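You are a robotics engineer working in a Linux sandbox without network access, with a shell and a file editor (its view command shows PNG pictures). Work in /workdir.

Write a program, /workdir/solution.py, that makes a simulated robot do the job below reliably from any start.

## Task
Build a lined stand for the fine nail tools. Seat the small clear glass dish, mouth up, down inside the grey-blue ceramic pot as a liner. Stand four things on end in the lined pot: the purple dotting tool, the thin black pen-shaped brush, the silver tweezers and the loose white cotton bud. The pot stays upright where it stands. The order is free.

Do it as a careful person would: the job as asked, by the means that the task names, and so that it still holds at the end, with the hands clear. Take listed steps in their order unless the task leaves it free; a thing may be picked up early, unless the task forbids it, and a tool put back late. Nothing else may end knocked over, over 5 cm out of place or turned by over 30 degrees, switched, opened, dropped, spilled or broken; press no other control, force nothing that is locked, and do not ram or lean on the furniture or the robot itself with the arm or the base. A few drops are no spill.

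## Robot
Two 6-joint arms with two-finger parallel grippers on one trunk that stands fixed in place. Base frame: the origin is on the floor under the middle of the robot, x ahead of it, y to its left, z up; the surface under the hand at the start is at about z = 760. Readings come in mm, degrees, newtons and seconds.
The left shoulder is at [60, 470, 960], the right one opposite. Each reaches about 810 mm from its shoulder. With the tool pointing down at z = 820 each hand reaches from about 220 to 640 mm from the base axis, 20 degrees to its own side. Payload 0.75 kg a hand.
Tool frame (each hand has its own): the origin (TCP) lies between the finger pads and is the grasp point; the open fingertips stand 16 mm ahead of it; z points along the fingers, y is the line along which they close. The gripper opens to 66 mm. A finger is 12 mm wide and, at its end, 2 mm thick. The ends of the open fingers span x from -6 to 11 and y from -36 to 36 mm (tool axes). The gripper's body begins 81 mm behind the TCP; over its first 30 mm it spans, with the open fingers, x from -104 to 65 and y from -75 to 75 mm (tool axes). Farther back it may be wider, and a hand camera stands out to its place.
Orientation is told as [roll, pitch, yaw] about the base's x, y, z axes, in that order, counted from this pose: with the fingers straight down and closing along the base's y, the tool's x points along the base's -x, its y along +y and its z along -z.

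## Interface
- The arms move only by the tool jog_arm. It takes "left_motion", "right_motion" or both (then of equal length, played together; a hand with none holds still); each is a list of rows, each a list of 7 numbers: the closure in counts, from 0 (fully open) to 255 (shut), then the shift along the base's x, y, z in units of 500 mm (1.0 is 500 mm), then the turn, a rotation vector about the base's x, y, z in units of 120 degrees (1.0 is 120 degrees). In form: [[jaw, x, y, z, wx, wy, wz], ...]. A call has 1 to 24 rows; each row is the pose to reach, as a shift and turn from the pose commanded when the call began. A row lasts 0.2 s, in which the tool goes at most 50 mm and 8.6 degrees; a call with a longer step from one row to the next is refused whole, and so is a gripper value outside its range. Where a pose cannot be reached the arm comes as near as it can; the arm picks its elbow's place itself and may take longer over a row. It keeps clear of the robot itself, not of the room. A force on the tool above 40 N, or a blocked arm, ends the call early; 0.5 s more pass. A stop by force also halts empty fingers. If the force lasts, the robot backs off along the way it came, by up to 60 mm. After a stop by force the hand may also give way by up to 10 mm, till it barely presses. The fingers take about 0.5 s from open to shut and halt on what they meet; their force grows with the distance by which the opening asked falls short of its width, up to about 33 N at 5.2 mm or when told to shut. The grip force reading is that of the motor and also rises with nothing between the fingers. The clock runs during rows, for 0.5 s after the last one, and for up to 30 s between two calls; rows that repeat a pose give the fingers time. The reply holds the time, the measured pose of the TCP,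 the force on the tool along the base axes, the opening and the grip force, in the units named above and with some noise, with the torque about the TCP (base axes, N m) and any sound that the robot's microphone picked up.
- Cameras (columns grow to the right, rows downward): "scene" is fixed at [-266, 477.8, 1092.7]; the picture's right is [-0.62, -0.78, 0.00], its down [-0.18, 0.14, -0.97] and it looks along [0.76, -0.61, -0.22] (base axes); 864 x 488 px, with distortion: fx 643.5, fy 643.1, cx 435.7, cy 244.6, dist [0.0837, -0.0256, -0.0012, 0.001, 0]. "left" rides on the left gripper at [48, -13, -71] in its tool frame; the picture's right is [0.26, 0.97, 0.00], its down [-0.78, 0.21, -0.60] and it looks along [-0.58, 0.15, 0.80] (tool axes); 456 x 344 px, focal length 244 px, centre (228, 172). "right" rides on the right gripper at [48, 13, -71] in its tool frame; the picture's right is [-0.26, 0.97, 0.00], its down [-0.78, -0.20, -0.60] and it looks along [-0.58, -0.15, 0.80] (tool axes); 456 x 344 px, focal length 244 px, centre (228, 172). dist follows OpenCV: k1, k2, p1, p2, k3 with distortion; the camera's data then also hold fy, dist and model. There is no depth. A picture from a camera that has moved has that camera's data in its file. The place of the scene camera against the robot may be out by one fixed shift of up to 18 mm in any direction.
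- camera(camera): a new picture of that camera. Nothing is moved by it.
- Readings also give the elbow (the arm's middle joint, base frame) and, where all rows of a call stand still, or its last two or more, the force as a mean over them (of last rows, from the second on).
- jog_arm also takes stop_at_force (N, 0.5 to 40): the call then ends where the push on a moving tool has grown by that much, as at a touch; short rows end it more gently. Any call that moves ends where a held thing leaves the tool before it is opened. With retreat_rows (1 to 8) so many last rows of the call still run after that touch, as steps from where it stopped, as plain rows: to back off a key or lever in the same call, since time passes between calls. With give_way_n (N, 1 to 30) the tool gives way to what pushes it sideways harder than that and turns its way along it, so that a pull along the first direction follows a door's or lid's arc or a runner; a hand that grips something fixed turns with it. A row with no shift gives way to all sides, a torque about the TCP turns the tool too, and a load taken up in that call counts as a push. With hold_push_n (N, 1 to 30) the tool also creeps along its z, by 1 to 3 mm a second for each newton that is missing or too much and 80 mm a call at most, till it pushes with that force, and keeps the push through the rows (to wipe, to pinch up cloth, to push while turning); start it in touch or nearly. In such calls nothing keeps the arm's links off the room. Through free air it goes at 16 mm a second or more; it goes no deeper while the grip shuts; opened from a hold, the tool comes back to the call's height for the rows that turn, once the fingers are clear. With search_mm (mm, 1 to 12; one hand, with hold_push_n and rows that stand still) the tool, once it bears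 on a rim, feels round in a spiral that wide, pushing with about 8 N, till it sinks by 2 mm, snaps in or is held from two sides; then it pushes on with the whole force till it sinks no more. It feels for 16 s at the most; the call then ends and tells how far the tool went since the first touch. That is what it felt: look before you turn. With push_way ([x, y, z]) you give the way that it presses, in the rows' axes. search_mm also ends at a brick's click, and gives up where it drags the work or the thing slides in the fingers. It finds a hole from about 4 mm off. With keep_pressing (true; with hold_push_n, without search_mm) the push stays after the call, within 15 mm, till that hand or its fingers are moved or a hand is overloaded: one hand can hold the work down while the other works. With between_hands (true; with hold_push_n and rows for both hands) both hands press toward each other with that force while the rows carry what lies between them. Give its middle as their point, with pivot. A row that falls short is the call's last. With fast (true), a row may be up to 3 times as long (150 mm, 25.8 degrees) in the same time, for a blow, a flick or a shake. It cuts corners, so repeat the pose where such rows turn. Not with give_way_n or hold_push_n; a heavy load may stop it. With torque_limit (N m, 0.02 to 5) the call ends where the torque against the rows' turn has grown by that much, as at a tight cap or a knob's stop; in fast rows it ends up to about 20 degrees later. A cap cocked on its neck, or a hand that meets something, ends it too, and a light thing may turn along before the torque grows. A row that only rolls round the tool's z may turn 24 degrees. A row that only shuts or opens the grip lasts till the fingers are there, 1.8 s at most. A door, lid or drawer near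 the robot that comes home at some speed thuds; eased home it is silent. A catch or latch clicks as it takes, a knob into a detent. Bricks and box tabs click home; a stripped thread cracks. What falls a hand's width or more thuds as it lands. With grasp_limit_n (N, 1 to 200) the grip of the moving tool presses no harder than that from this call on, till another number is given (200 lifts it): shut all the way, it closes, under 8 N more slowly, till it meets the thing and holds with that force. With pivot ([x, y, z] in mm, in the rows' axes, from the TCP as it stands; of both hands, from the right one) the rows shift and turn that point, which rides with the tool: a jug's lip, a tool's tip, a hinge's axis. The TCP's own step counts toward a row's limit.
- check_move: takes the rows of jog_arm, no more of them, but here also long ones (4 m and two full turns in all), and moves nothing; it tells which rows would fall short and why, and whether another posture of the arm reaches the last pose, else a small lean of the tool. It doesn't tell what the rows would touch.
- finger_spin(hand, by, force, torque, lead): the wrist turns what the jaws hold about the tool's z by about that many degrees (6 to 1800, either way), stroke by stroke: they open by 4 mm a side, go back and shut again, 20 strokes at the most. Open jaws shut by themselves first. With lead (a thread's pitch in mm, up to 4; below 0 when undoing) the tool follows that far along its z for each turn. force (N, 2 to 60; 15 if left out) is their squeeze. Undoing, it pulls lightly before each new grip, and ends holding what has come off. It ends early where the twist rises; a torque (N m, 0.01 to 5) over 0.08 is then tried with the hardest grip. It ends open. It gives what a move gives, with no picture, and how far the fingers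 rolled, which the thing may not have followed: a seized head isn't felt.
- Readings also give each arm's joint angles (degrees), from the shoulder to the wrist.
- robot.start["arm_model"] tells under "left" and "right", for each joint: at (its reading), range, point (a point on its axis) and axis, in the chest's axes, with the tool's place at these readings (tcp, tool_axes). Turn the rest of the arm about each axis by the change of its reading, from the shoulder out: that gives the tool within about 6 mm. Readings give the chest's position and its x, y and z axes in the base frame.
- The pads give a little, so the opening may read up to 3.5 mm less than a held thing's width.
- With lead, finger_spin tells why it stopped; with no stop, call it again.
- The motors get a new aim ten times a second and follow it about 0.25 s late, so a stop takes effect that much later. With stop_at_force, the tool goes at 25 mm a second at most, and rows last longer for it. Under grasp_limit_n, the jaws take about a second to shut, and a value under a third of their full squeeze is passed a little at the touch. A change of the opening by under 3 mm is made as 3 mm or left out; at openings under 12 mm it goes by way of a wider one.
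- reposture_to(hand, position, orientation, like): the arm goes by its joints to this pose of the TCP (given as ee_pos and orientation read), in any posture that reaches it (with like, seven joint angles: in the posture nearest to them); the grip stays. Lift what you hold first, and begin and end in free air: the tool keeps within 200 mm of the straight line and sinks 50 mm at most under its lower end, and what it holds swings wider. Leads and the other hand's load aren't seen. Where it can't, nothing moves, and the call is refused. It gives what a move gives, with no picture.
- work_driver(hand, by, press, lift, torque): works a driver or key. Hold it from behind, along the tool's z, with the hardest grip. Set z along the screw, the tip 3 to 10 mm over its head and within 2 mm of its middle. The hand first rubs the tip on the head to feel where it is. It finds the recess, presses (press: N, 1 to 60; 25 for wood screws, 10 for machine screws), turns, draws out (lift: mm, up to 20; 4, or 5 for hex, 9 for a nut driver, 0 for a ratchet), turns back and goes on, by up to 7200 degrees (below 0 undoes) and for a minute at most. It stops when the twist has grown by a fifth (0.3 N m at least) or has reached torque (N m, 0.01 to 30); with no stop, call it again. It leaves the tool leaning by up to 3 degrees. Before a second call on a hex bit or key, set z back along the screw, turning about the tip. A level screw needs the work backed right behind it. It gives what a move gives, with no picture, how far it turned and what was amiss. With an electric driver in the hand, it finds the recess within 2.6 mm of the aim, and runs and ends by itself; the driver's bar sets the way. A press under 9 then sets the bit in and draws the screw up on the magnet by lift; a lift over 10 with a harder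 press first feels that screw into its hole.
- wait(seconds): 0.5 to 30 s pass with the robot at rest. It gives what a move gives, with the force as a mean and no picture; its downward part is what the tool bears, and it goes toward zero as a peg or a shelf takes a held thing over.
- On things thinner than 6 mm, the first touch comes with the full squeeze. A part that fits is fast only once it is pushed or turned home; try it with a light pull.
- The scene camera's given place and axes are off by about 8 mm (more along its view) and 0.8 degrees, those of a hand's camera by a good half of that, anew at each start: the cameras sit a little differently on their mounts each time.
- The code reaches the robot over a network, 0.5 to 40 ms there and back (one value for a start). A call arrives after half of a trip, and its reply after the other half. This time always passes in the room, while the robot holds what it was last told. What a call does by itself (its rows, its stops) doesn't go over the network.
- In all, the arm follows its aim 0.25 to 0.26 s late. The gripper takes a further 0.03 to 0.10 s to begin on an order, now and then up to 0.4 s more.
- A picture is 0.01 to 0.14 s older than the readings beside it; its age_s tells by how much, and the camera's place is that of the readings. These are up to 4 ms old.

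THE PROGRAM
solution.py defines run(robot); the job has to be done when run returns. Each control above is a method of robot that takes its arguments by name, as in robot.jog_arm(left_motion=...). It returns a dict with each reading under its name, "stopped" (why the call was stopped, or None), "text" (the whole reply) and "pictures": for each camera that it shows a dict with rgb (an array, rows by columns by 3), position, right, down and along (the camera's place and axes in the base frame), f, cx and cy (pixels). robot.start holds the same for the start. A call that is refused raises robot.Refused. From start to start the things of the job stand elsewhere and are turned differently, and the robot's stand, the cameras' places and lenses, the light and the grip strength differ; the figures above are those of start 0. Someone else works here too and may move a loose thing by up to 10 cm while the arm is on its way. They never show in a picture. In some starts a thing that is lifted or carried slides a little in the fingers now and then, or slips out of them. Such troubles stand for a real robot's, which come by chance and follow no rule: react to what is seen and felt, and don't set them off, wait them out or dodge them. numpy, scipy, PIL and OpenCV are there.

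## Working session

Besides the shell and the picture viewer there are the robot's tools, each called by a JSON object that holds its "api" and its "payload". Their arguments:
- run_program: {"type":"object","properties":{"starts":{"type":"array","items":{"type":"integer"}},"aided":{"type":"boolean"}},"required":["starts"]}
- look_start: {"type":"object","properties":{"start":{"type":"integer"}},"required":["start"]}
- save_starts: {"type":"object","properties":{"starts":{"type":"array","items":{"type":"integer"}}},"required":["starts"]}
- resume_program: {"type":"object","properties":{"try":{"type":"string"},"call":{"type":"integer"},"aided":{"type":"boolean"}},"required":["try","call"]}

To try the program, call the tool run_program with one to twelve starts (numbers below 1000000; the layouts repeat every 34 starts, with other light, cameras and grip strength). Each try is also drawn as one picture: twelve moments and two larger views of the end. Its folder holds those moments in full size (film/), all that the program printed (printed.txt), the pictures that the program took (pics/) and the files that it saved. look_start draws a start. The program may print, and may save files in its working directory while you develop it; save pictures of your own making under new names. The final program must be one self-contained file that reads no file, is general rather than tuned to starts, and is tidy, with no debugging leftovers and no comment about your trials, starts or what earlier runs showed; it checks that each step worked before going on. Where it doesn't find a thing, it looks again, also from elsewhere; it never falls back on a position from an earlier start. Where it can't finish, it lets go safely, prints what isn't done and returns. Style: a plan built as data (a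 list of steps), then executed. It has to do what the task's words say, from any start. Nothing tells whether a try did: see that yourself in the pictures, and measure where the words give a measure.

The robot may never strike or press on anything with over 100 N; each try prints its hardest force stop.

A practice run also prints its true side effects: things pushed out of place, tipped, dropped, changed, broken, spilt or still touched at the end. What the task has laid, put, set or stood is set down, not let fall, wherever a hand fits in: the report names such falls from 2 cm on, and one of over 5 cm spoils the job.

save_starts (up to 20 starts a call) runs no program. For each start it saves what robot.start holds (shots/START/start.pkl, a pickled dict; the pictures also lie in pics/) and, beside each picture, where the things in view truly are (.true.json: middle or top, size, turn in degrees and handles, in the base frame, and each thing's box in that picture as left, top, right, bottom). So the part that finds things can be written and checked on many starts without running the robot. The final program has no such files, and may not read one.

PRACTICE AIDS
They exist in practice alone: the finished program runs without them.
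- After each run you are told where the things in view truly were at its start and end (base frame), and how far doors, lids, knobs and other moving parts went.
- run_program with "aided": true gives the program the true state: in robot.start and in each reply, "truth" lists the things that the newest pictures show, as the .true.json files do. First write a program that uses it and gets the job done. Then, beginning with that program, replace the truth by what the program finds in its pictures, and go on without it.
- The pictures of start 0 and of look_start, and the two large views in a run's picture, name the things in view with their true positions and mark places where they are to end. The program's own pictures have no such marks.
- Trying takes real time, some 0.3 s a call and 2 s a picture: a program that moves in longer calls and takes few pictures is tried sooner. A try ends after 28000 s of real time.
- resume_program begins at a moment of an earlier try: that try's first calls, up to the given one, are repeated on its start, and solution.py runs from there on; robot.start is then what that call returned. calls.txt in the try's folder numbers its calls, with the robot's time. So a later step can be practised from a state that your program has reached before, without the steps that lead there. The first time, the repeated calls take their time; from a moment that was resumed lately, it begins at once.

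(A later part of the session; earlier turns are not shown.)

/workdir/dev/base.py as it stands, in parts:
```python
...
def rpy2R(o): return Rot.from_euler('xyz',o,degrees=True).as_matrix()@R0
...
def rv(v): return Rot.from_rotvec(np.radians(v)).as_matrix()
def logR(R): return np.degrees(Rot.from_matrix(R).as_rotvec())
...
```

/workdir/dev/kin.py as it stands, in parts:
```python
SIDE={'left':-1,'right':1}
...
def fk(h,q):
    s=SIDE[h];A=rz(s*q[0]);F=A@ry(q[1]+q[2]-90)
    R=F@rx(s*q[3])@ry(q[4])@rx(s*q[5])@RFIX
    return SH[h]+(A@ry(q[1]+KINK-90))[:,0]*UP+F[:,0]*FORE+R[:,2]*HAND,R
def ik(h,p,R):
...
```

View /workdir/dev/v1.png

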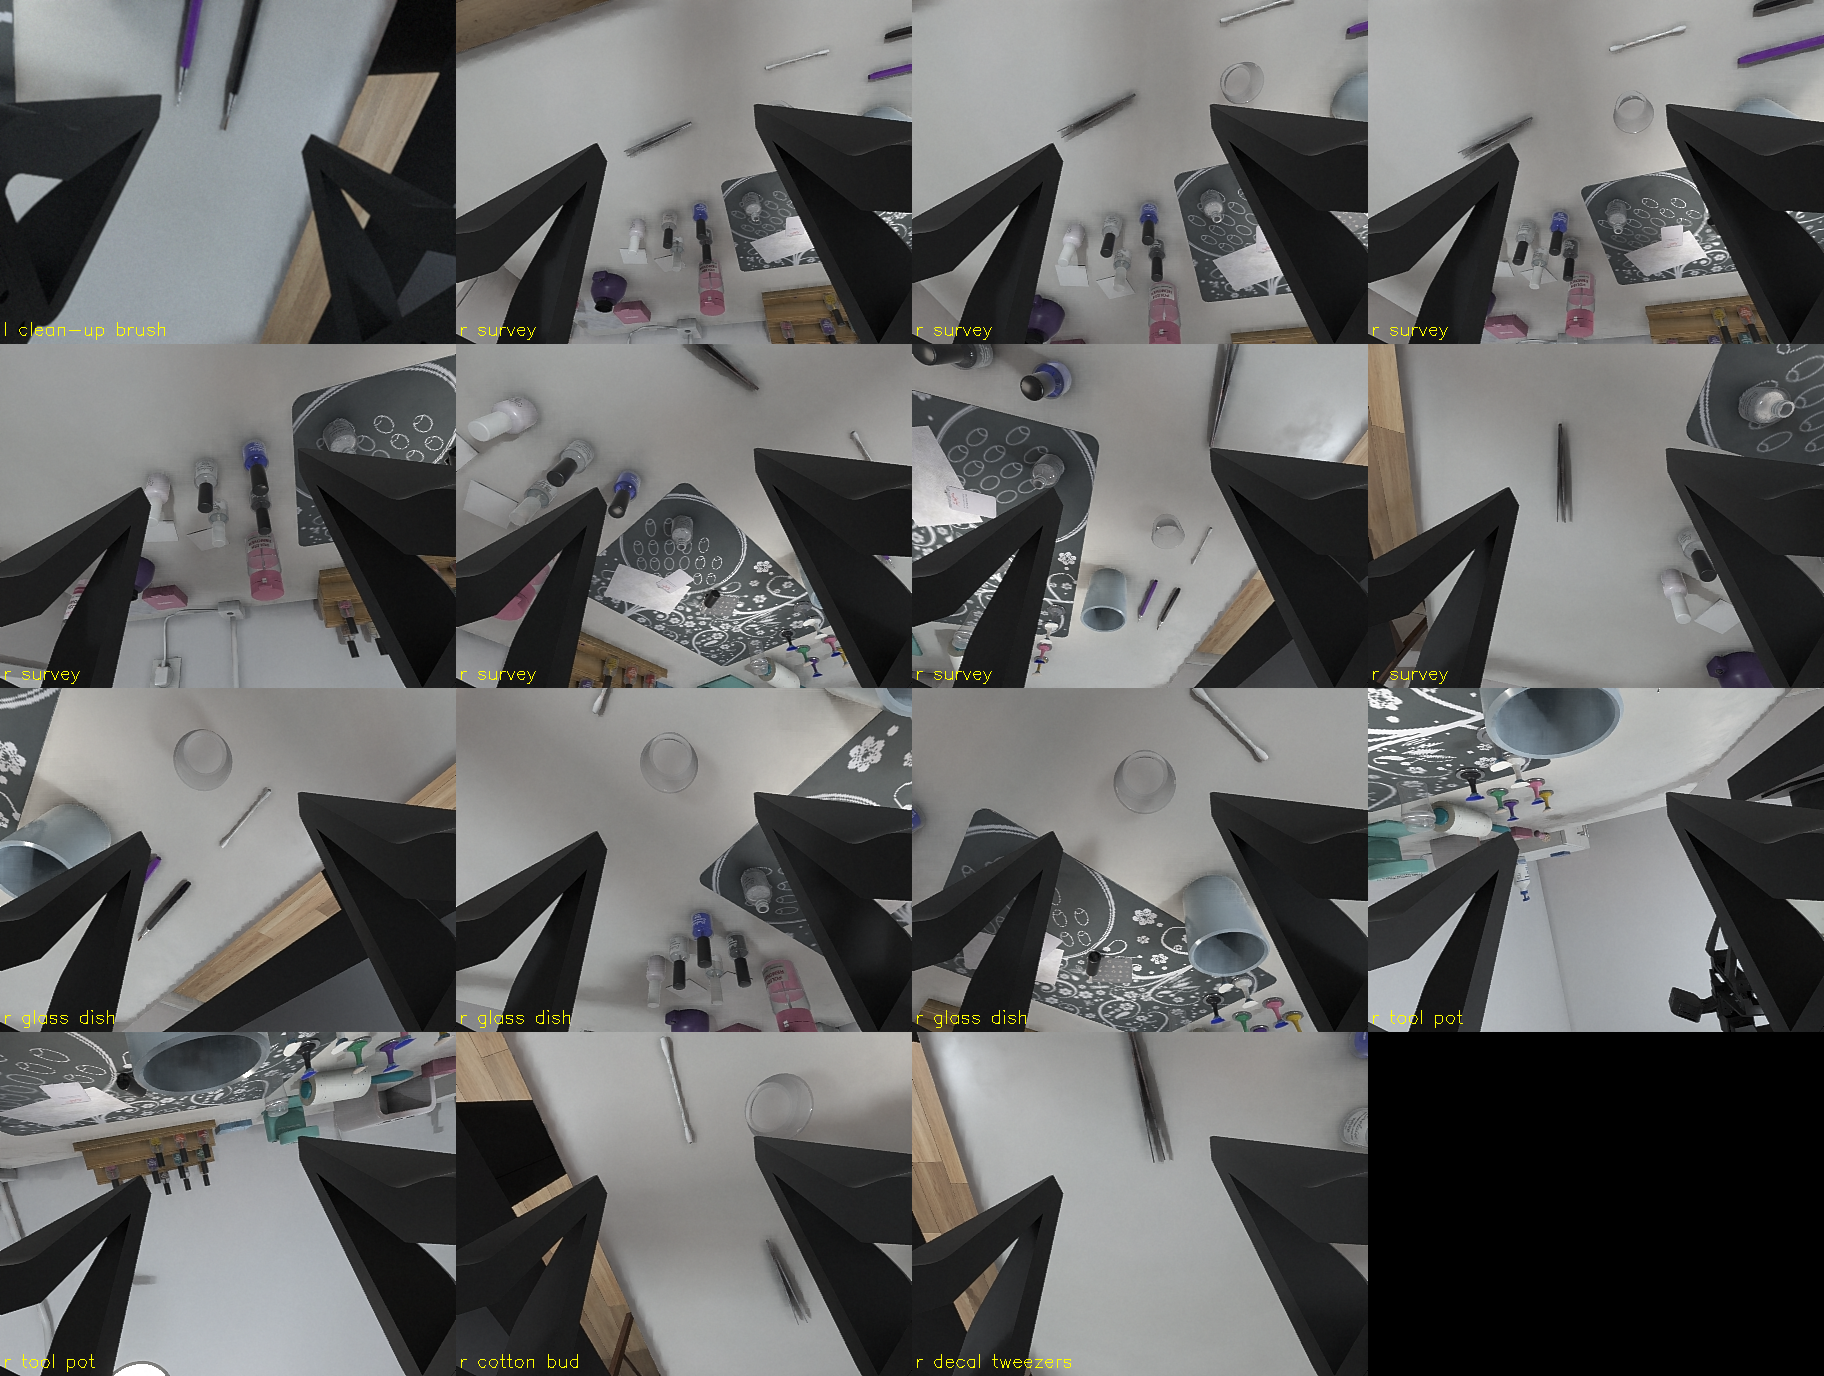

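```bash
cd /workdir; cat > dev/ba.py <<'E'
import sys,pickle
exec(open('dev/base.py').read()); exec(open('dev/kin.py').read())
from scipy.optimize import least_squares
from scipy.sparse import lil_matrix
import itertools
s=sys.argv[1]
L=[l for l in pickle.load(open(f'runs/{s}/log.pkl','rb')) if 'pic' in l]
X0,Y0,NX,NY=250,-400,600,900
gx,gy=np.meshgrid(np.arange(NX)+X0,np.arange(NY)+Y0)
G=np.stack([gx,gy,np.full_like(gx,761)],-1).astype(float)
def C(p): return np.c_[p['right'],p['down'],p['along']]
def proj(p,P):
    q=(P-p['position'])@C(p); return q[...,:2]/np.maximum(q[...,2:],1e-3)*p['f']+[227.5,171.5],q[...,2]
sift=cv2.SIFT_create(3000,contrastThreshold=0.02)
for l in L:
    p=l['pic'];uv,z=proj(p,G);uv=uv.astype(np.float32)
    g=cv2.cvtColor(p['rgb'],cv2.COLOR_RGB2GRAY)
    l['top']=cv2.remap(g,uv[...,0],uv[...,1],cv2.INTER_CUBIC)
    m=cv2.erode(((uv[...,0]>3)&(uv[...,0]<452)&(uv[...,1]>3)&(uv[...,1]<340)&(z>50)&(z<620)).astype(np.uint8),np.ones((9,9)))
    l['kp'],l['de']=sift.detectAndCompute(l['top'],m)
M=[]
for i,j in itertools.combinations(range(len(L)),2):
    a,b=L[i],L[j]
    if len(a['kp'])<10 or len(b['kp'])<10: continue
    A=np.array([k.pt for k in a['kp']]);B=np.array([k.pt for k in b['kp']])
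    mask=(np.linalg.norm(A[:,None]-B[None],axis=2)<90).astype(np.uint8)
    ms=[m[0] for m in cv2.BFMatcher().knnMatch(a['de'],b['de'],k=2,mask=mask) if len(m)==2 and m[0].distance<0.75*m[1].distance]
    if len(ms)<12: continue
    A=A[[m.queryIdx for m in ms]];B=B[[m.trainIdx for m in ms]]
    H,inl=cv2.findHomography(A,B,cv2.RANSAC,1.3)
    if H is None or inl.sum()<12: continue
    k=inl.ravel()>0;A=A[k][:60];B=B[k][:60]
    W=lambda A:np.c_[A+[X0,Y0],np.full(len(A),761)]
    M.append((i,j,proj(a['pic'],W(A))[0],proj(b['pic'],W(B))[0]))
def cam(l,x):
    t=np.array(l['read'][l['cam']+'_ee_pos']);Rr=rv(x[3:]);p=l['pic']
    return t+x[:3]+Rr@(p['position']-t),Rr@C(p)
def back(o,Cm,uv,z=761):
    d=np.c_[(uv-[227.5,171.5])/244.5,np.ones(len(uv))]@Cm.T;t=(z-o[2])/d[:,2];return o+d*t[:,None],t
def res(x):
    x=x.reshape(-1,6);cs=[cam(l,a) for l,a in zip(L,x)];out=[]
    for i,j,A,B in M:
        P,t=back(*cs[i],A);Q,u=back(*cs[j],B)
        out.append(((P-Q)[:,:2]/(t+u)[:,None]*2*244.5).ravel())
    return np.r_[np.concatenate(out)/0.4,(x/[8,8,8,4,4,4]).ravel()]
n=len(res(np.zeros(6*len(L))));S=lil_matrix((n,6*len(L)));r=0
for i,j,A,B in M:
    S[r:r+2*len(A),6*i:6*i+6]=1;S[r:r+2*len(A),6*j:6*j+6]=1;r+=2*len(A)
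for k in range(6*len(L)): S[r+k,k]=1
x=np.zeros(6*len(L))
for fs in (20,1.5):
    R=least_squares(res,x,loss='cauchy' if fs<5 else 'soft_l1',f_scale=fs,max_nfev=25);x=R.x
sd=np.sqrt(np.diag(np.linalg.inv(R.jac.T@R.jac))).reshape(-1,6)
print('med',np.median(abs(R.fun))*.4)
out=[]
for i,(l,a) in enumerate(zip(L,x.reshape(-1,6))):
    n=sum(len(m[2]) for m in M if i in m[:2]);h=l['cam']
    if n<40: continue
    Rt=rpy2R(l['read'][h+'_orientation'])
    print(h[0],n,np.round(np.delete(l['read'][h+'_joint angles'],2)).astype(int),'dt',np.round(a[:3],1),'dr',np.round(a[3:],1),'tool dr',np.round(Rt.T@a[3:],1),'sd %.1f'%sd[i,3:5].max())
    out.append((h,np.delete(l['read'][h+'_joint angles'],2),a,sd[i]))
pickle.dump(out,open(f'dev/ba_{s}.pkl','wb'))
E
for s in 3 6 7; do echo start $s; timeout 500 python3 dev/ba.py 004_start$s; done
```

```text
start 3
med 0.2084593397564162
l 704 [41  9 86  0 85 41] dt [  82.7  -57.  -127.4] dr [  2.6  -3.6 -16.1] tool dr [-2.7 -3.7 16.1] sd 0.1
r 898 [52 16 76  0 88 52] dt [  27.8   77.5 -124.6] dr [  1.9  -1.  -18.6] tool dr [-2.  -0.9 18.6] sd 0.0
l 792 [57 14 84  0 83 57] dt [  96.2   -7.5 -121.4] dr [  1.5  -4.1 -16.1] tool dr [-1.6 -4.3 16. ] sd 0.0
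l 992 [46 31 61  7 96 46] dt [  52.9  -19.  -117.6] dr [  2.9  -4.  -15.8] tool dr [-5.6 -4.1 15. ] sd 0.0
l 949 [57 33 62  0 85 56] dt [  60.5   13.5 -103.5] dr [  1.6  -4.1 -15.9] tool dr [-1.7 -4.1 15.9] sd 0.0
l 862 [ 42  23  84 -11  65  45] dt [ 45.2 -62.  -90.4] dr [  1.6  -3.5 -16.9] tool dr [ 2.4 -3.8 16.8] sd 0.0
l 1048 [ 37  28  71   0  82 -23] dt [  32.3  -74.2 -102.8] dr [  2.5  -3.6 -16.3] tool dr [-4.5  0.5 16.3] sd 0.0
l 708 [ 37  38  55   0  89 -82] dt [  -1.3  -71.7 -103.4] dr [  2.3  -3.3 -15.9] tool dr [-1.7  4.1 15.8] sd 0.1
l 159 [40 33 66 10 82 98] dt [ 24.4 -23.  -99.5] dr [  3.3  -3.  -16.2] tool dr [-1.6 -5.  15.9] sd 0.1
l 939 [43 33 72  0 60 91] dt [ 14.1 -23.9 -85.7] dr [  1.8  -2.7 -16.6] tool dr [ 0.8  1.2 16.9] sd 0.0
l 607 [ 42  34  70   0  61 -90] dt [ -9.8 -52.1 -83. ] dr [  1.3  -2.6 -16.9] tool dr [-0.9 -1.3 17. ] sd 0.1
l 843 [ 56  32  96 -76  40 105] dt [ 20.2 -44.3 -47.6] dr [ -1.3  -1.9 -19.8] tool dr [16.5 -2.6 10.9] sd 0.0
l 45 [  27   32   98   89   43 -119] dt [-26.2 -37.6 -57.2] dr [  1.8  -3.4 -21.4] tool dr [17.   1.3 13.5] sd 4.0
l 65 [ 52  44  58   9  67 140] dt [ 31.6  25.8 -53.3] dr [ -2.5   0.3 -12.1] tool dr [-3.2  2.5 11.6] sd 5.2
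l 73 [ 34  26  92  20  53 114] dt [ 12.3  -3.8 -71.7] dr [ -9.5 -17.7 -39. ] tool dr [ 3.9  9.4 42.7] sd 417.9
r 806 [57 13 84  0 83 57] dt [  47.2   82.  -118.2] dr [  1.9  -0.8 -18.7] tool dr [-2.  -0.8 18.6] sd 0.0
r 921 [46 31 61  7 95 46] dt [   7.    63.7 -113.4] dr [  1.7  -1.1 -18.9] tool dr [-4.9 -1.1 18.3] sd 0.0
r 1004 [57 33 62  0 85 56] dt [ 39.8  41.4 -99. ] dr [  1.9  -0.8 -18.6] tool dr [-1.9 -0.8 18.6] sd 0.0
r 492 [ 42  23  84 -10  65  45] dt [-24.3  72.2 -87.6] dr [  1.7  -1.2 -18.4] tool dr [ 2.5 -0.9 18.3] sd 0.1
r 1055 [ 37  28  70   1  82 -23] dt [-27.8  93.2 -98.7] dr [  1.6  -1.3 -18.8] tool dr [ 0.2 -2.3 18.7] sd 0.0
r 427 [ 37  38  54   0  90 -83] dt [-52.1  90.  -98.3] dr [  1.4  -1.4 -18.8] tool dr [ 2.  -1.1 18.7] sd 0.1
r 411 [40 33 66 10 81 98] dt [-120.5 -104.7  660.5] dr [  8.3  20.4 -17.8] tool dr [10.6 18.1 19.1] sd nan
r 465 [ 40  50  59  58  46 -80] dt [ -2.7   9.4 -50.7] dr [  0.7  -0.3 -20.2] tool dr [16.6 -1.1 11.5] sd 0.0
r 709 [ 64  50  65 -73  42  95] dt [ 19.1 -21.  -46.3] dr [  1.6   0.9 -16.8] tool dr [13.8  0.6  9.8] sd 0.0
r 88 [ 47  31  81  11  59 131] dt [-52.  117.    9.3] dr [ 17.8 -24.6 -31.6] tool dr [-31.3  18.1  24.9] sd 235.3
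r 637 [42 48 48  1 99  1] dt [-21.1  69.7 -78.6] dr [  1.5  -1.3 -18.7] tool dr [-5.3 -2.1 18. ] sd 0.0
start 6
med 0.19844575686972366
l 797 [50  8 81  0 92 50] dt [ 48.3 -18.8 -78.3] dr [-0.1 -2.  -7. ] tool dr [ 0.1 -2.1  7. ] sd 0.0
r 700 [ 61  21  59   0 100  61] dt [ 46.5  29.5 -72.7] dr [-3.  -2.7 -6.6] tool dr [ 2.9 -2.7  6.7] sd 0.1
l 847 [57 13 83  0 83 57] dt [ 50.4  -8.3 -68. ] dr [-0.3 -2.  -7.2] tool dr [ 0.3 -2.   7.2] sd 0.0
l 1054 [46 31 62  7 95 46] dt [ 29.7 -10.5 -65.9] dr [-0.4 -2.  -6.9] tool dr [-0.8 -2.1  6.9] sd 0.0
l 979 [57 33 62  0 85 57] dt [ 36.3   3.5 -57.4] dr [-0.3 -2.  -7.2] tool dr [ 0.3 -2.1  7.2] sd 0.0
l 941 [ 42  23  84 -11  65  45] dt [ 25.5 -27.4 -49.4] dr [ 0.9 -2.  -7.6] tool dr [ 0.8 -2.1  7.6] sd 0.0
l 1132 [ 38  28  71   0  82 -23] dt [ 18.  -36.7 -57.6] dr [ 0.5 -2.2 -7.3] tool dr [-2.2 -0.6  7.3] sd 0.0
l 747 [ 37  38  55   0  89 -83] dt [ -0.8 -35.1 -58. ] dr [ 0.4 -2.3 -7.1] tool dr [-1.8  1.6  7.1] sd 0.1
l 637 [40 33 66  9 81 98] dt [ 13.2  -8.7 -56.5] dr [-0.1 -2.5 -7.1] tool dr [ 1.1 -1.4  7.3] sd 0.1
l 872 [44 25 90 -1 53 92] dt [ 23.2 -13.1 -43.8] dr [ 0.4 -2.4 -7.7] tool dr [ 1.5 -0.2  7.9] sd 0.0
l 362 [ 42  22  94   0  52 -91] dt [ 11.1 -35.  -42.7] dr [ 0.9 -2.8 -7.7] tool dr [-1.4  0.9  8. ] sd 0.1
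l 786 [ 59  22 112 -83  40 117] dt [ 28.4 -25.6 -28.5] dr [ 2.3 -0.8 -7.7] tool dr [ 4.9 -0.6  6.4] sd 0.0
l 204 [  25   23  114   96   46 -130] dt [ 11.7 -40.7 -31.7] dr [ 2.1 -3.4 -5.9] tool dr [3.5 1.4 6.1] sd 0.1
l 44 [ 54  30  83  10  56 139] dt [ 54.7  -2.3 366.7] dr [-33.5  18.4  -1.1] tool dr [-18.2  33.5  -3.5] sd 12.6
l 74 [ 34  14 109  22  48 110] dt [ 24.5 -19.5 -47.4] dr [-1.1 -2.7 -8.5] tool dr [-0.3  1.1  9. ] sd 0.4
l 49 [ 34   7 119  23  45 109] dt [15.6 72.5  7.3] dr [-21.1 -12.1 -34.7] tool dr [-0.1 21.2 36.8] sd nan
r 500 [57 13 84  0 83 57] dt [ 42.5  38.3 -59.3] dr [-3.2 -2.6 -5.7] tool dr [ 3.1 -2.5  5.8] sd 0.1
r 465 [45 30 62  7 95 46] dt [ 21.3  33.5 -56.9] dr [-4.2 -1.9 -5.8] tool dr [ 3.1 -1.9  6.4] sd 0.1
r 857 [57 32 62  0 85 57] dt [ 35.3  21.4 -50.7] dr [-3.1 -2.5 -5.8] tool dr [ 3.1 -2.5  5.8] sd 0.0
r 101 [ 42  22  84 -11  65  45] dt [  9.3  42.7 -40.5] dr [-2.9 -1.5 -5.1] tool dr [ 4.  -1.4  4.4] sd 0.1
r 1108 [ 37  28  70   1  82 -23] dt [  2.7  51.5 -49.7] dr [-3.3 -1.5 -5.6] tool dr [2.9 2.  5.7] sd 0.0
r 466 [ 37  37  55   0  89 -83] dt [-11.9  47.7 -50.1] dr [-3.1 -1.2 -6. ] tool dr [-0.5  3.1  6.1] sd 0.0
r 207 [ 47  29  82   0  71 -91] dt [-74.9  88.6   7.8] dr [-21.6 -22.8 -18.5] tool dr [-0.5 30.5 20. ] sd 1149107.7
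r 81 [48 28 83  0 71 90] dt [-179.3 -128.7  -57.9] dr [ 22.6 -23.8  18.6] tool dr [-32.8  -3.1 -18.4] sd nan
r 1097 [48 28 83  0 70  0] dt [ 22.6  43.2 -37.4] dr [-3.  -2.1 -4.9] tool dr [3.4 0.8 5. ] sd 0.0
r 444 [ 45  51  58  57  45 -79] dt [  3.3  11.5 -33.7] dr [-2.4  1.2 -3. ] tool dr [1.8 2.3 2.8] sd 0.1
r 709 [ 69  51  63 -72  43  93] dt [ 25.6   2.  -18.3] dr [ 1.2 -2.4 -4. ] tool dr [ 3.5 -2.6  2.2] sd 0.0
r 58 [ 54  32  79  10  58 140] dt [ 49.1  69.6 -42. ] dr [-27.   18.7   0.4] tool dr [ 18.2 -27.    4. ] sd 6820.8
r 128 [ 60  30  82 -10  80 -40] dt [ 31.2  42.7 -34.5] dr [-2.1 -2.8 -4.7] tool dr [0.9 2.5 5.2] sd 0.2
start 7
med 0.24388724201012055
l 655 [42 12 83  0 86 42] dt [ 47.4  -7.2 -24.4] dr [ 2.3 -0.7 -9.2] tool dr [-2.4 -0.8  9.2] sd 0.1
r 539 [ 60  16  63   0 102  60] dt [ 10.2  44.3 -34.9] dr [ -0.6  -1.1 -11. ] tool dr [ 0.6 -1.  11. ] sd 0.1
l 546 [57 14 83  0 84 57] dt [ 44.9  15.6 -22.1] dr [ 2.1 -1.1 -9.2] tool dr [-2.1 -1.1  9.2] sd 0.1
l 800 [46 31 61  7 95 46] dt [ 33.7   1.  -20.9] dr [ 2.6 -0.8 -9.3] tool dr [-4.2 -0.8  8.7] sd 0.0
l 728 [57 33 62  0 85 57] dt [ 26.7  15.1 -17.3] dr [ 2.1 -1.1 -9.2] tool dr [-2.1 -1.1  9.2] sd 0.0
l 785 [ 42  22  84 -11  65  45] dt [ 34.  -18.1 -15. ] dr [ 1.8 -0.6 -9.4] tool dr [ 0.4 -0.8  9.5] sd 0.0
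l 931 [ 38  29  70   0  82 -23] dt [ 30.7 -20.  -17.2] dr [ 2.2 -0.2 -9.3] tool dr [-1.4  1.9  9.3] sd 0.0
l 541 [ 37  38  55   0  89 -83] dt [ 18.9 -20.9 -17. ] dr [ 2.4 -0.3 -9.1] tool dr [1.1 2.4 9. ] sd 0.1
l 287 [40 33 66  9 82 98] dt [ 28.2  -4.1 -17.3] dr [ 2.6 -0.3 -9.6] tool dr [-2.5 -2.8  9.2] sd 0.1
l 236 [55 61 24  0 97  1] dt [  8.2  10.5 -10.7] dr [ 2.2 -1.  -8.8] tool dr [-2.4  1.3  8.7] sd 0.1
l 807 [41 26 88  0 54 89] dt [ 29.9  -8.6 -12. ] dr [ 2.  -0.2 -9.8] tool dr [-1.1  0.6  9.9] sd 0.0
l 272 [ 44  25  89   0  54 -88] dt [ 21.   -7.8 -14.2] dr [ 1.8 -0.2 -9.6] tool dr [ 1.1 -0.5  9.7] sd 0.1
l 670 [ 58  24 109 -82  40 115] dt [ 25.5 -14.   -4.5] dr [ -0.3  -1.9 -10.1] tool dr [ 8.2 -2.2  5.8] sd 0.0
l 129 [  24   24  112   94   45 -129] dt [-8.8  4.2 18.5] dr [  3.6   1.7 -11.9] tool dr [10.9  3.9  4.9] sd 0.6
r 466 [57 13 84  0 84 57] dt [  5.3  44.  -26.8] dr [ -0.7  -1.1 -10.6] tool dr [ 0.6 -1.  10.6] sd 0.1
r 475 [45 30 62  7 95 46] dt [-15.2  31.1  25.6] dr [ -1.    3.8 -10.8] tool dr [-0.9  3.9 10.8] sd 0.1
r 687 [57 33 62  0 85 57] dt [ 10.9  28.  -22.5] dr [ -0.8  -1.2 -10.6] tool dr [ 0.7 -1.1 10.7] sd 0.0
r 160 [ 42  22  84 -10  65  45] dt [-22.5  24.5 -19.7] dr [ -0.6  -1.3 -10.7] tool dr [ 3.  -1.1 10.3] sd 0.2
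r 1131 [ 38  28  70   0  82 -23] dt [-25.1  26.2 -22.5] dr [ -1.   -1.1 -10.6] tool dr [ 1.3  0.2 10.6] sd 0.0
r 419 [ 37  37  55   0  89 -82] dt [-28.7  18.1 -22.3] dr [ -1.   -1.  -10.6] tool dr [ 0.3  1.1 10.7] sd 0.0
r 60 [40 32 67 10 81 98] dt [ -21.6 -196.   -10.7] dr [55.5  7.8  2.9] tool dr [-20.1  51.7  -8. ] sd 7.2
r 254 [ 54  48  46   0  88 -89] dt [-44.6  12.   14.4] dr [ -3.5 -13.4 -22.8] tool dr [ 5.5 12.1 23.1] sd 1.5
r 240 [53 53 36  0 92 89] dt [-9.5 16.2 16.3] dr [  3.5   0.1 -10.8] tool dr [-2.7  2.3 10.8] sd 0.8
r 898 [52 52 42  0 88 -1] dt [  4.6  16.7 -16.4] dr [ -0.7  -1.3 -10.6] tool dr [ 1.  -0.3 10.7] sd 0.0
r 273 [ 45  52  54  56  46 -77] dt [ 11.7  -1.9 -16.7] dr [ -1.   -0.6 -10.4] tool dr [8.9 1.  5.6] sd 0.1
r 604 [ 68  52  60 -71  43  91] dt [ 20.9   1.2 -11.5] dr [-0.1 -1.  -9.8] tool dr [ 8.8 -0.8  4.4] sd 0.0
r 103 [ 55  32  81  10  57 140] dt [-333.5   97.5  169.8] dr [ 4.9 -3.3 21.9] tool dr [  1.9   4.7 -22.1] sd 11.6
r 54 [ 30  17 103  17  57  99] dt [-75.6 -49.3 -72.9] dr [ 43.8 -24.6  -1.5] tool dr [-32.5  37.7  -7.1] sd 965.1/workdir/dev/ba.py:53: RuntimeWarning: invalid value encountered in sqrt
  sd=np.sqrt(np.diag(np.linalg.inv(R.jac.T@R.jac))).reshape(-1,6)
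/workdir/dev/ba.py:53: RuntimeWarning: invalid value encountered in sqrt
  sd=np.sqrt(np.diag(np.linalg.inv(R.jac.T@R.jac))).reshape(-1,6)
```

```bash
cd /workdir; python3 - <<'E'
src=open('dev/ba.py').read()
a=src.index("n=len(res(");b=src.index("print('med'")
new='''def solve():
    x=np.zeros(6*len(L))
    for fs in (40,20,8,4,2,2,2,2):
        r=res(x);J=np.zeros((len(r),len(x)))
        for k in range(len(x)):
            d=x.copy();d[k]+=1e-3;J[:,k]=(res(d)-r)/1e-3
        w=1/(1+(r/fs)**2);w[-len(x):]=30
        o=0
        for i,j,A,B in M:
            if np.median(abs(r[o:o+2*len(A)]))>3*fs: w[o:o+2*len(A)]=0
            o+=2*len(A)
        Hs=J.T@(J*w[:,None]);x=x-np.linalg.solve(Hs,J.T@(w*r))
    return x,r,Hs
x,r,Hs=solve()
class R: fun=r
sd=np.sqrt(np.diag(np.linalg.inv(Hs))).reshape(-1,6)
'''
src=src[:a]+new+src[b:]
src=src.replace("if n<40: continue","if n<150: continue")
src=src.replace(",'tool dr',np.round(Rt.T@a[3:],1)",",np.round(l['read'][h+'_ee_pos'])")
open('dev/ba.py','w').write(src)
E
for s in 3 6 7; do echo start $s; timeout 500 python3 dev/ba.py 004_start$s; done
```

```text
start 3
med 0.20807665359013416
l 704 [41  9 86  0 85 41] dt [ 0.9  1.8 -2.5] dr [ 3.1 -3.2  2.1] [ 365.  205. 1016.] sd 0.0
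r 898 [52 16 76  0 88 52] dt [-1.5  2.2  3.8] dr [ 2.  -0.7 -0.3] [ 332. -124. 1016.] sd 0.0
l 792 [57 14 84  0 83 57] dt [ 1. -1. -4.] dr [ 2.2 -3.8  2.1] [ 291.  115. 1000.] sd 0.0
l 992 [46 31 61  7 96 46] dt [-0.9  0.4 -5.2] dr [ 3.4 -3.5  2.4] [379. 111. 980.] sd 0.0
l 949 [57 33 62  0 85 56] dt [-0.2 -2.3 -5. ] dr [ 2.3 -3.8  2.3] [340.  41. 951.] sd 0.0
l 862 [ 42  23  84 -11  65  45] dt [ 0.5 -1.5 -2.2] dr [ 2.1 -3.2  1.3] [448. 169. 936.] sd 0.0
l 1048 [ 37  28  71   0  82 -23] dt [ 2.1  4.2 -3.3] dr [ 3.  -3.2  1.9] [448. 171. 948.] sd 0.0
l 708 [ 37  38  55   0  89 -82] dt [ 6.2  3.3 -3.4] dr [ 2.8 -3.   2.3] [478. 150. 947.] sd 0.0
l 159 [40 33 66 10 82 98] dt [ 0.4 -3.9 -6.1] dr [ 3.7 -2.4  2. ] [430. 122. 933.] sd 0.1
l 939 [43 33 72  0 60 91] dt [-0.5 -5.7 -3.6] dr [ 2.2 -2.4  1.6] [464.  89. 906.] sd 0.0
l 607 [ 42  34  70   0  61 -90] dt [ 6.   0.3 -3. ] dr [ 1.7 -2.4  1.3] [469.  94. 902.] sd 0.0
l 843 [ 56  32  96 -76  40 105] dt [ -4.5 -14.1  -1.4] dr [-1.  -2.1 -1.6] [468.  80. 881.] sd 0.0
r 806 [57 13 84  0 83 57] dt [-2.4  2.7  4.6] dr [ 2.  -0.5 -0.4] [ 289. -114. 1001.] sd 0.0
r 921 [46 31 61  7 95 46] dt [-0.3  2.6  4.1] dr [ 1.8 -0.9 -0.7] [ 378. -110.  981.] sd 0.0
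r 1004 [57 33 62  0 85 56] dt [-2.3  3.2  5.5] dr [ 2.  -0.5 -0.4] [340. -40. 953.] sd 0.0
r 492 [ 42  23  84 -10  65  45] dt [-2.5  2.9  3.9] dr [ 1.9 -1.  -0.2] [ 448. -168.  935.] sd 0.0
r 1055 [ 37  28  70   1  82 -23] dt [0.5 1.3 4.2] dr [ 1.8 -1.1 -0.5] [ 448. -171.  952.] sd 0.0
r 427 [ 37  38  54   0  90 -83] dt [1.7 3.  3.6] dr [ 1.7 -1.2 -0.5] [ 478. -150.  950.] sd 0.0
r 411 [40 33 66 10 81 98] dt [0. 0. 0.] dr [0. 0. 0.] [ 430. -122.  933.] sd 0.7
r 465 [ 40  50  59  58  46 -80] dt [ 4.5 -4.5  2.6] dr [ 0.7 -0.2 -2. ] [489.  46. 894.] sd 0.0
r 709 [ 64  50  65 -73  42  95] dt [-9.4  2.2  0.2] dr [1.5 1.1 1.4] [466.  64. 886.] sd 0.0
r 637 [42 48 48  1 99  1] dt [0.7 2.9 3.4] dr [ 1.7 -1.  -0.5] [ 439. -130.  888.] sd 0.0
start 6
med 0.19894083461725895
l 797 [50  8 81  0 92 50] dt [-2.  -2.6 -0.8] dr [ 0.1 -1.9 -2.6] [ 314.  164. 1057.] sd 0.0
r 700 [ 61  21  59   0 100  61] dt [5.  1.1 5.9] dr [-2.7 -2.9 -2.2] [ 282.  -69. 1067.] sd 0.0
l 847 [57 13 83  0 83 57] dt [-2.1 -4.9 -2.2] dr [-0.2 -1.9 -2.8] [ 290.  112. 1005.] sd 0.0
l 1054 [46 31 62  7 95 46] dt [-1.8 -1.8 -4.6] dr [-0.2 -1.9 -2.5] [376. 112. 979.] sd 0.0
l 979 [57 33 62  0 85 57] dt [-1.1 -4.8 -4. ] dr [-0.1 -2.  -2.8] [340.  43. 950.] sd 0.0
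l 941 [ 42  23  84 -11  65  45] dt [ 0.4 -0.8 -1.2] dr [ 1.1 -1.8 -3.2] [448. 170. 934.] sd 0.0
l 1132 [ 38  28  71   0  82 -23] dt [-0.6 -0.2 -3.3] dr [ 0.7 -2.  -3. ] [446. 172. 949.] sd 0.0
l 747 [ 37  38  55   0  89 -83] dt [-1.3  0.  -4.2] dr [ 0.5 -2.2 -2.8] [477. 150. 949.] sd 0.0
l 637 [40 33 66  9 81 98] dt [-1.9 -0.3 -5.3] dr [ 0.1 -2.4 -2.7] [431. 122. 932.] sd 0.1
l 872 [44 25 90 -1 53 92] dt [-0.9 -2.5 -2.9] dr [ 0.6 -2.3 -3.3] [418. 128. 887.] sd 0.0
l 362 [ 42  22  94   0  52 -91] dt [-2.3 -3.8 -2.4] dr [ 0.9 -2.7 -3.4] [415. 147. 889.] sd 0.0
l 786 [ 59  22 112 -83  40 117] dt [-4.3 -9.8  0.4] dr [ 2.4 -0.7 -3.3] [421. 121. 897.] sd 0.0
l 204 [  25   23  114   96   46 -130] dt [-6.  -1.7 -5. ] dr [ 2.3 -3.2 -1.6] [438. 141. 897.] sd 0.0
r 500 [57 13 84  0 83 57] dt [5.4 0.8 5.5] dr [-2.9 -2.7 -1.3] [ 288. -115. 1002.] sd 0.0
r 465 [45 30 62  7 95 46] dt [5.7 1.9 4.4] dr [-3.9 -2.2 -1.3] [ 377. -112.  981.] sd 0.1
r 857 [57 32 62  0 85 57] dt [3.8 2.5 5.2] dr [-2.8 -2.6 -1.4] [338. -42. 956.] sd 0.0
r 1108 [ 37  28  70   1  82 -23] dt [4.2 1.9 5.6] dr [-3.1 -1.7 -1.3] [ 447. -172.  951.] sd 0.0
r 466 [ 37  37  55   0  89 -83] dt [4.5 0.4 5.5] dr [-2.9 -1.4 -1.7] [ 477. -152.  950.] sd 0.0
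r 207 [ 47  29  82   0  71 -91] dt [0. 0. 0.] dr [0. 0. 0.] [ 380. -130.  886.] sd 0.7
r 1097 [48 28 83  0 70  0] dt [3.7 1.7 4.6] dr [-2.8 -2.2 -0.5] [ 370. -120.  887.] sd 0.0
r 444 [ 45  51  58  57  45 -79] dt [-9.8  3.4 -5.7] dr [-2.4  1.1  1.4] [441.  87. 893.] sd 0.0
r 709 [ 69  51  63 -72  43  93] dt [-8.  12.6  6.9] dr [ 1.3 -2.3  0.4] [420. 101. 885.] sd 0.0
start 7
med 0.22143895308309822
l 655 [42 12 83  0 86 42] dt [ 3.6 -4.6  2.7] dr [ 2.3 -0.5  1.1] [ 371.  193. 1016.] sd 0.1
r 539 [ 60  16  63   0 102  60] dt [ 2.3  5.9 -2. ] dr [-0.6 -1.2 -0.6] [ 274.  -94. 1088.] sd 0.1
l 546 [57 14 83  0 84 57] dt [ 6.3 -2.4  3.9] dr [ 2.1 -0.9  1.1] [ 291.  111. 1002.] sd 0.0
l 800 [46 31 61  7 95 46] dt [ 5.  -3.3  4.1] dr [ 2.6 -0.5  1. ] [378. 111. 978.] sd 0.0
l 728 [57 33 62  0 85 57] dt [ 4.6 -2.2  4.9] dr [ 2.2 -0.9  1.2] [340.  40. 953.] sd 0.0
l 785 [ 42  22  84 -11  65  45] dt [-0.  -5.5  4.8] dr [ 1.8 -0.4  1. ] [448. 170. 936.] sd 0.0
l 931 [ 38  29  70   0  82 -23] dt [-0.8 -4.   4.9] dr [ 2.2 -0.   1.1] [447. 171. 949.] sd 0.0
l 541 [ 37  38  55   0  89 -83] dt [-2.6 -1.1  5. ] dr [ 2.3 -0.   1.3] [478. 151. 948.] sd 0.1
l 287 [40 33 66  9 82 98] dt [ 4.4 -1.   3.6] dr [ 2.6 -0.1  0.8] [431. 122. 934.] sd 0.1
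l 236 [55 61 24  0 97  1] dt [-0.1 -0.5  5.8] dr [ 2.3 -0.8  1.5] [392.  -9. 878.] sd 0.0
l 807 [41 26 88  0 54 89] dt [ 1.9 -2.5  4.9] dr [ 2.  -0.   0.6] [438. 137. 888.] sd 0.0
l 272 [ 44  25  89   0  54 -88] dt [-2.2  1.8  3.7] dr [1.7 0.3 0.5] [420. 128. 889.] sd 0.1
l 670 [ 58  24 109 -82  40 115] dt [-3.4 -8.3  6.7] dr [-0.2 -1.9  0.2] [432. 120. 888.] sd 0.0
r 466 [57 13 84  0 84 57] dt [ 2.7  5.2 -1.3] dr [-0.6 -1.2 -0.2] [ 288. -115. 1001.] sd 0.0
r 475 [45 30 62  7 95 46] dt [ 1.7  4.3 -0.7] dr [-0.9 -1.  -0.3] [ 377. -113.  979.] sd 0.1
r 687 [57 33 62  0 85 57] dt [ 1.2  4.4 -1.1] dr [-0.6 -1.3 -0.2] [338. -42. 952.] sd 0.0
r 160 [ 42  22  84 -10  65  45] dt [-1.   6.  -0.6] dr [-0.5 -1.1  0. ] [ 448. -170.  936.] sd 0.1
r 1131 [ 38  28  70   0  82 -23] dt [-2.5  3.2 -0.8] dr [-0.9 -1.1 -0.2] [ 446. -172.  950.] sd 0.0
r 419 [ 37  37  55   0  89 -82] dt [-1.9  0.2 -0.9] dr [-0.9 -1.  -0.3] [ 477. -152.  949.] sd 0.0
r 254 [ 54  48  46   0  88 -89] dt [0. 0. 0.] dr [0. 0. 0.] [388. -21. 896.] sd 0.7
r 240 [53 53 36  0 92 89] dt [ 2.5  2.9 -0.7] dr [-0.6 -1.2 -0.2] [407. -12. 897.] sd 0.1
r 898 [52 52 42  0 88 -1] dt [-1.8  1.8 -0.6] dr [-0.6 -1.3 -0.3] [402. -22. 876.] sd 0.0
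r 273 [ 45  52  54  56  46 -77] dt [-5.8 -3.8 -5.7] dr [-0.9 -0.7 -0.1] [454.  89. 896.] sd 0.0
r 604 [ 68  52  60 -71  43  91] dt [-7.5  3.9 -2. ] dr [ 0.  -1.   0.6] [433. 102. 888.] sd 0.0
```

```bash
cd /workdir; cat > dev/fitq.py <<'E'
exec(open('dev/base.py').read()); exec(open('dev/kin.py').read())
from scipy.optimize import least_squares
for s in (3,6,7):
  D=pickle.load(open(f'dev/ba_004_start{s}.pkl','rb'))
  for h in SIDE:
    d=[(q,a) for hh,q,a,sd in D if hh==h and sd[3:5].max()<0.15]
    def res(x):
        out=[]
        for q,a in d:
            p,R=fk(h,q);p2,R2=fk(h,q+x[:6]);R2=rv(x[15:18])@R2@rv(x[12:15]);p2=p2+x[6:9]+R2@x[9:12]
            out+=list((p2-p-a[:3])/1)+list((logR(R2@R.T)-a[3:])/0.25)
        return np.r_[out,x[:6]/3,x[6:9]/15,x[9:12]/3,x[12:15]/.4,x[15:18]/.5]
    r=least_squares(res,np.zeros(18));e=r.fun[:-18].reshape(-1,6)
    print(s,h,'dq',np.round(r.x[:6],1),'base',np.round(r.x[6:9],1),'tool',np.round(r.x[9:12],1),np.round(r.x[12:],1),'rms',np.round(e.std(0)*[1,1,1,.25,.25,.25],2),'max',np.round(abs(e).max(0)*[1,1,1,.25,.25,.25],1))
E
python3 dev/fitq.py; python3 - <<'E'
exec(open('/workdir/dev/base.py').read()); exec(open('/workdir/dev/kin.py').read())
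for s in (3,6,7):
  L=[l for l in pickle.load(open(f'/workdir/runs/004_start{s}/log.pkl','rb')) if l['tag']=='move']
  for h in SIDE:
    A=[];prev=None
    for l in L:
        if l['hand']!=h: continue
        qc=ik(h,*l['cmd']);qr=ik(h,np.array(l['read'][h+'_ee_pos']),rpy2R(l['read'][h+'_orientation']))
        if prev is not None and qr is not None: A.append(np.r_[qc-prev,qr-qc])
        prev=qc
    A=np.array(A);o=[]
    for j in range(6):
        a=A[A[:,j]>3,6+j];b=A[A[:,j]<-3,6+j]
        o.append('%5.2f/%5.2f(%.2f)'%(np.median(a),np.median(b),(a.std()+b.std())/2))
    print(s,h[0],' '.join(o))
E
```

```text
3 left dq [ 0.9  0.4 -0.2 -3.9 -0.6  3.5] base [-2.  -2.4  0.2] tool [4.4 0.7 2.3] [-0.2 -0.2 -0.1  0.3  0.  -0.1] rms [0.2  0.36 0.45 0.04 0.03 0.05] max [0.3 0.7 0.8 0.1 0.1 0.1]
3 right dq [ 0.  -0.3  0.6  0.4 -2.1  0.4] base [-1.9 -1.   1.6] tool [ 1.2 -0.9 -3.3] [-0.   0.   0.   0.3  0.   0. ] rms [0.34 0.3  0.58 0.03 0.05 0.05] max [0.6 0.6 1.1 0.1 0.1 0.1]
6 left dq [-0.4  1.  -1.3 -1.6 -1.1 -2.8] base [-14.3  -1.4   2.2] tool [-0.6  0.4  3.8] [-0.   0.1  0.   0.1 -0.  -0.2] rms [0.64 0.54 0.45 0.07 0.08 0.05] max [1.1 1.3 1.  0.1 0.2 0.1]
6 right dq [ 2.   0.3 -0.2 -3.4  1.   3.5] base [11.4 -0.4  3.2] tool [ 1.7  1.7 -3.5] [ 0.2 -0.3  0.1 -0.  -0.  -0.1] rms [0.48 0.64 0.52 0.03 0.04 0.07] max [0.9 1.4 1.1 0.  0.1 0.1]
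7 left dq [ 0.8 -0.1  0.4 -1.8  1.3  1.9] base [ 6.6 -4.5 -2.1] tool [-0.6 -3.2 -7.9] [ 0.1 -0.1 -0.  -0.1 -0.1  0.1] rms [0.92 1.06 0.72 0.07 0.09 0.03] max [1.9 3.  1.9 0.2 0.1 0.1]
7 right dq [ 0.2  0.3  0.1 -1.  -0.2  0.6] base [-0.4  1.4 -3.3] tool [-0.3  3.4 -5.4] [ 0.   0.   0.   0.1 -0.6  0.1] rms [0.54 0.89 0.6  0.06 0.07 0.05] max [1.1 1.5 1.4 0.1 0.1 0.1]
3 l -0.05/ 0.14(0.15)  0.19/ 1.86(0.40) -0.25/-0.13(0.43) -0.42/ 0.27(0.52)  0.38/ 0.36(0.40) -0.20/ 0.24(0.51)
3 r -0.13/-0.00(0.13)  0.00/ 1.99(0.50) -0.41/ 0.04(0.70) -0.19/ 0.52(0.37)  0.95/ 0.54(0.58) -0.38/ 0.07(0.32)
6 l -0.06/ 0.05(0.13) -0.19/ 1.63(0.47) -0.38/ 0.47(0.49) -0.72/ 0.15(0.44)  0.47/ 0.62(0.43)  0.24/ 0.13(0.48)
6 r -0.25/-0.03(0.19) -0.43/ 1.88(0.34) -0.38/ 0.74(0.65) -0.06/ 0.27(0.42)  0.76/ 0.84(0.48) -0.26/-0.06(0.29)
7 l -0.10/ 0.13(0.14)  0.20/ 1.60(0.31) -0.64/-0.23(0.35) -0.74/ 0.25(0.44)  0.70/ 0.92(0.36)  0.06/ 0.09(0.46)
7 r -0.26/ 0.01(0.22) -0.29/ 1.62(0.45)  0.00/ 0.35(0.75) -0.43/ 0.50(0.29)  0.66/ 0.59(0.52) -0.27/-0.08(0.40)
```

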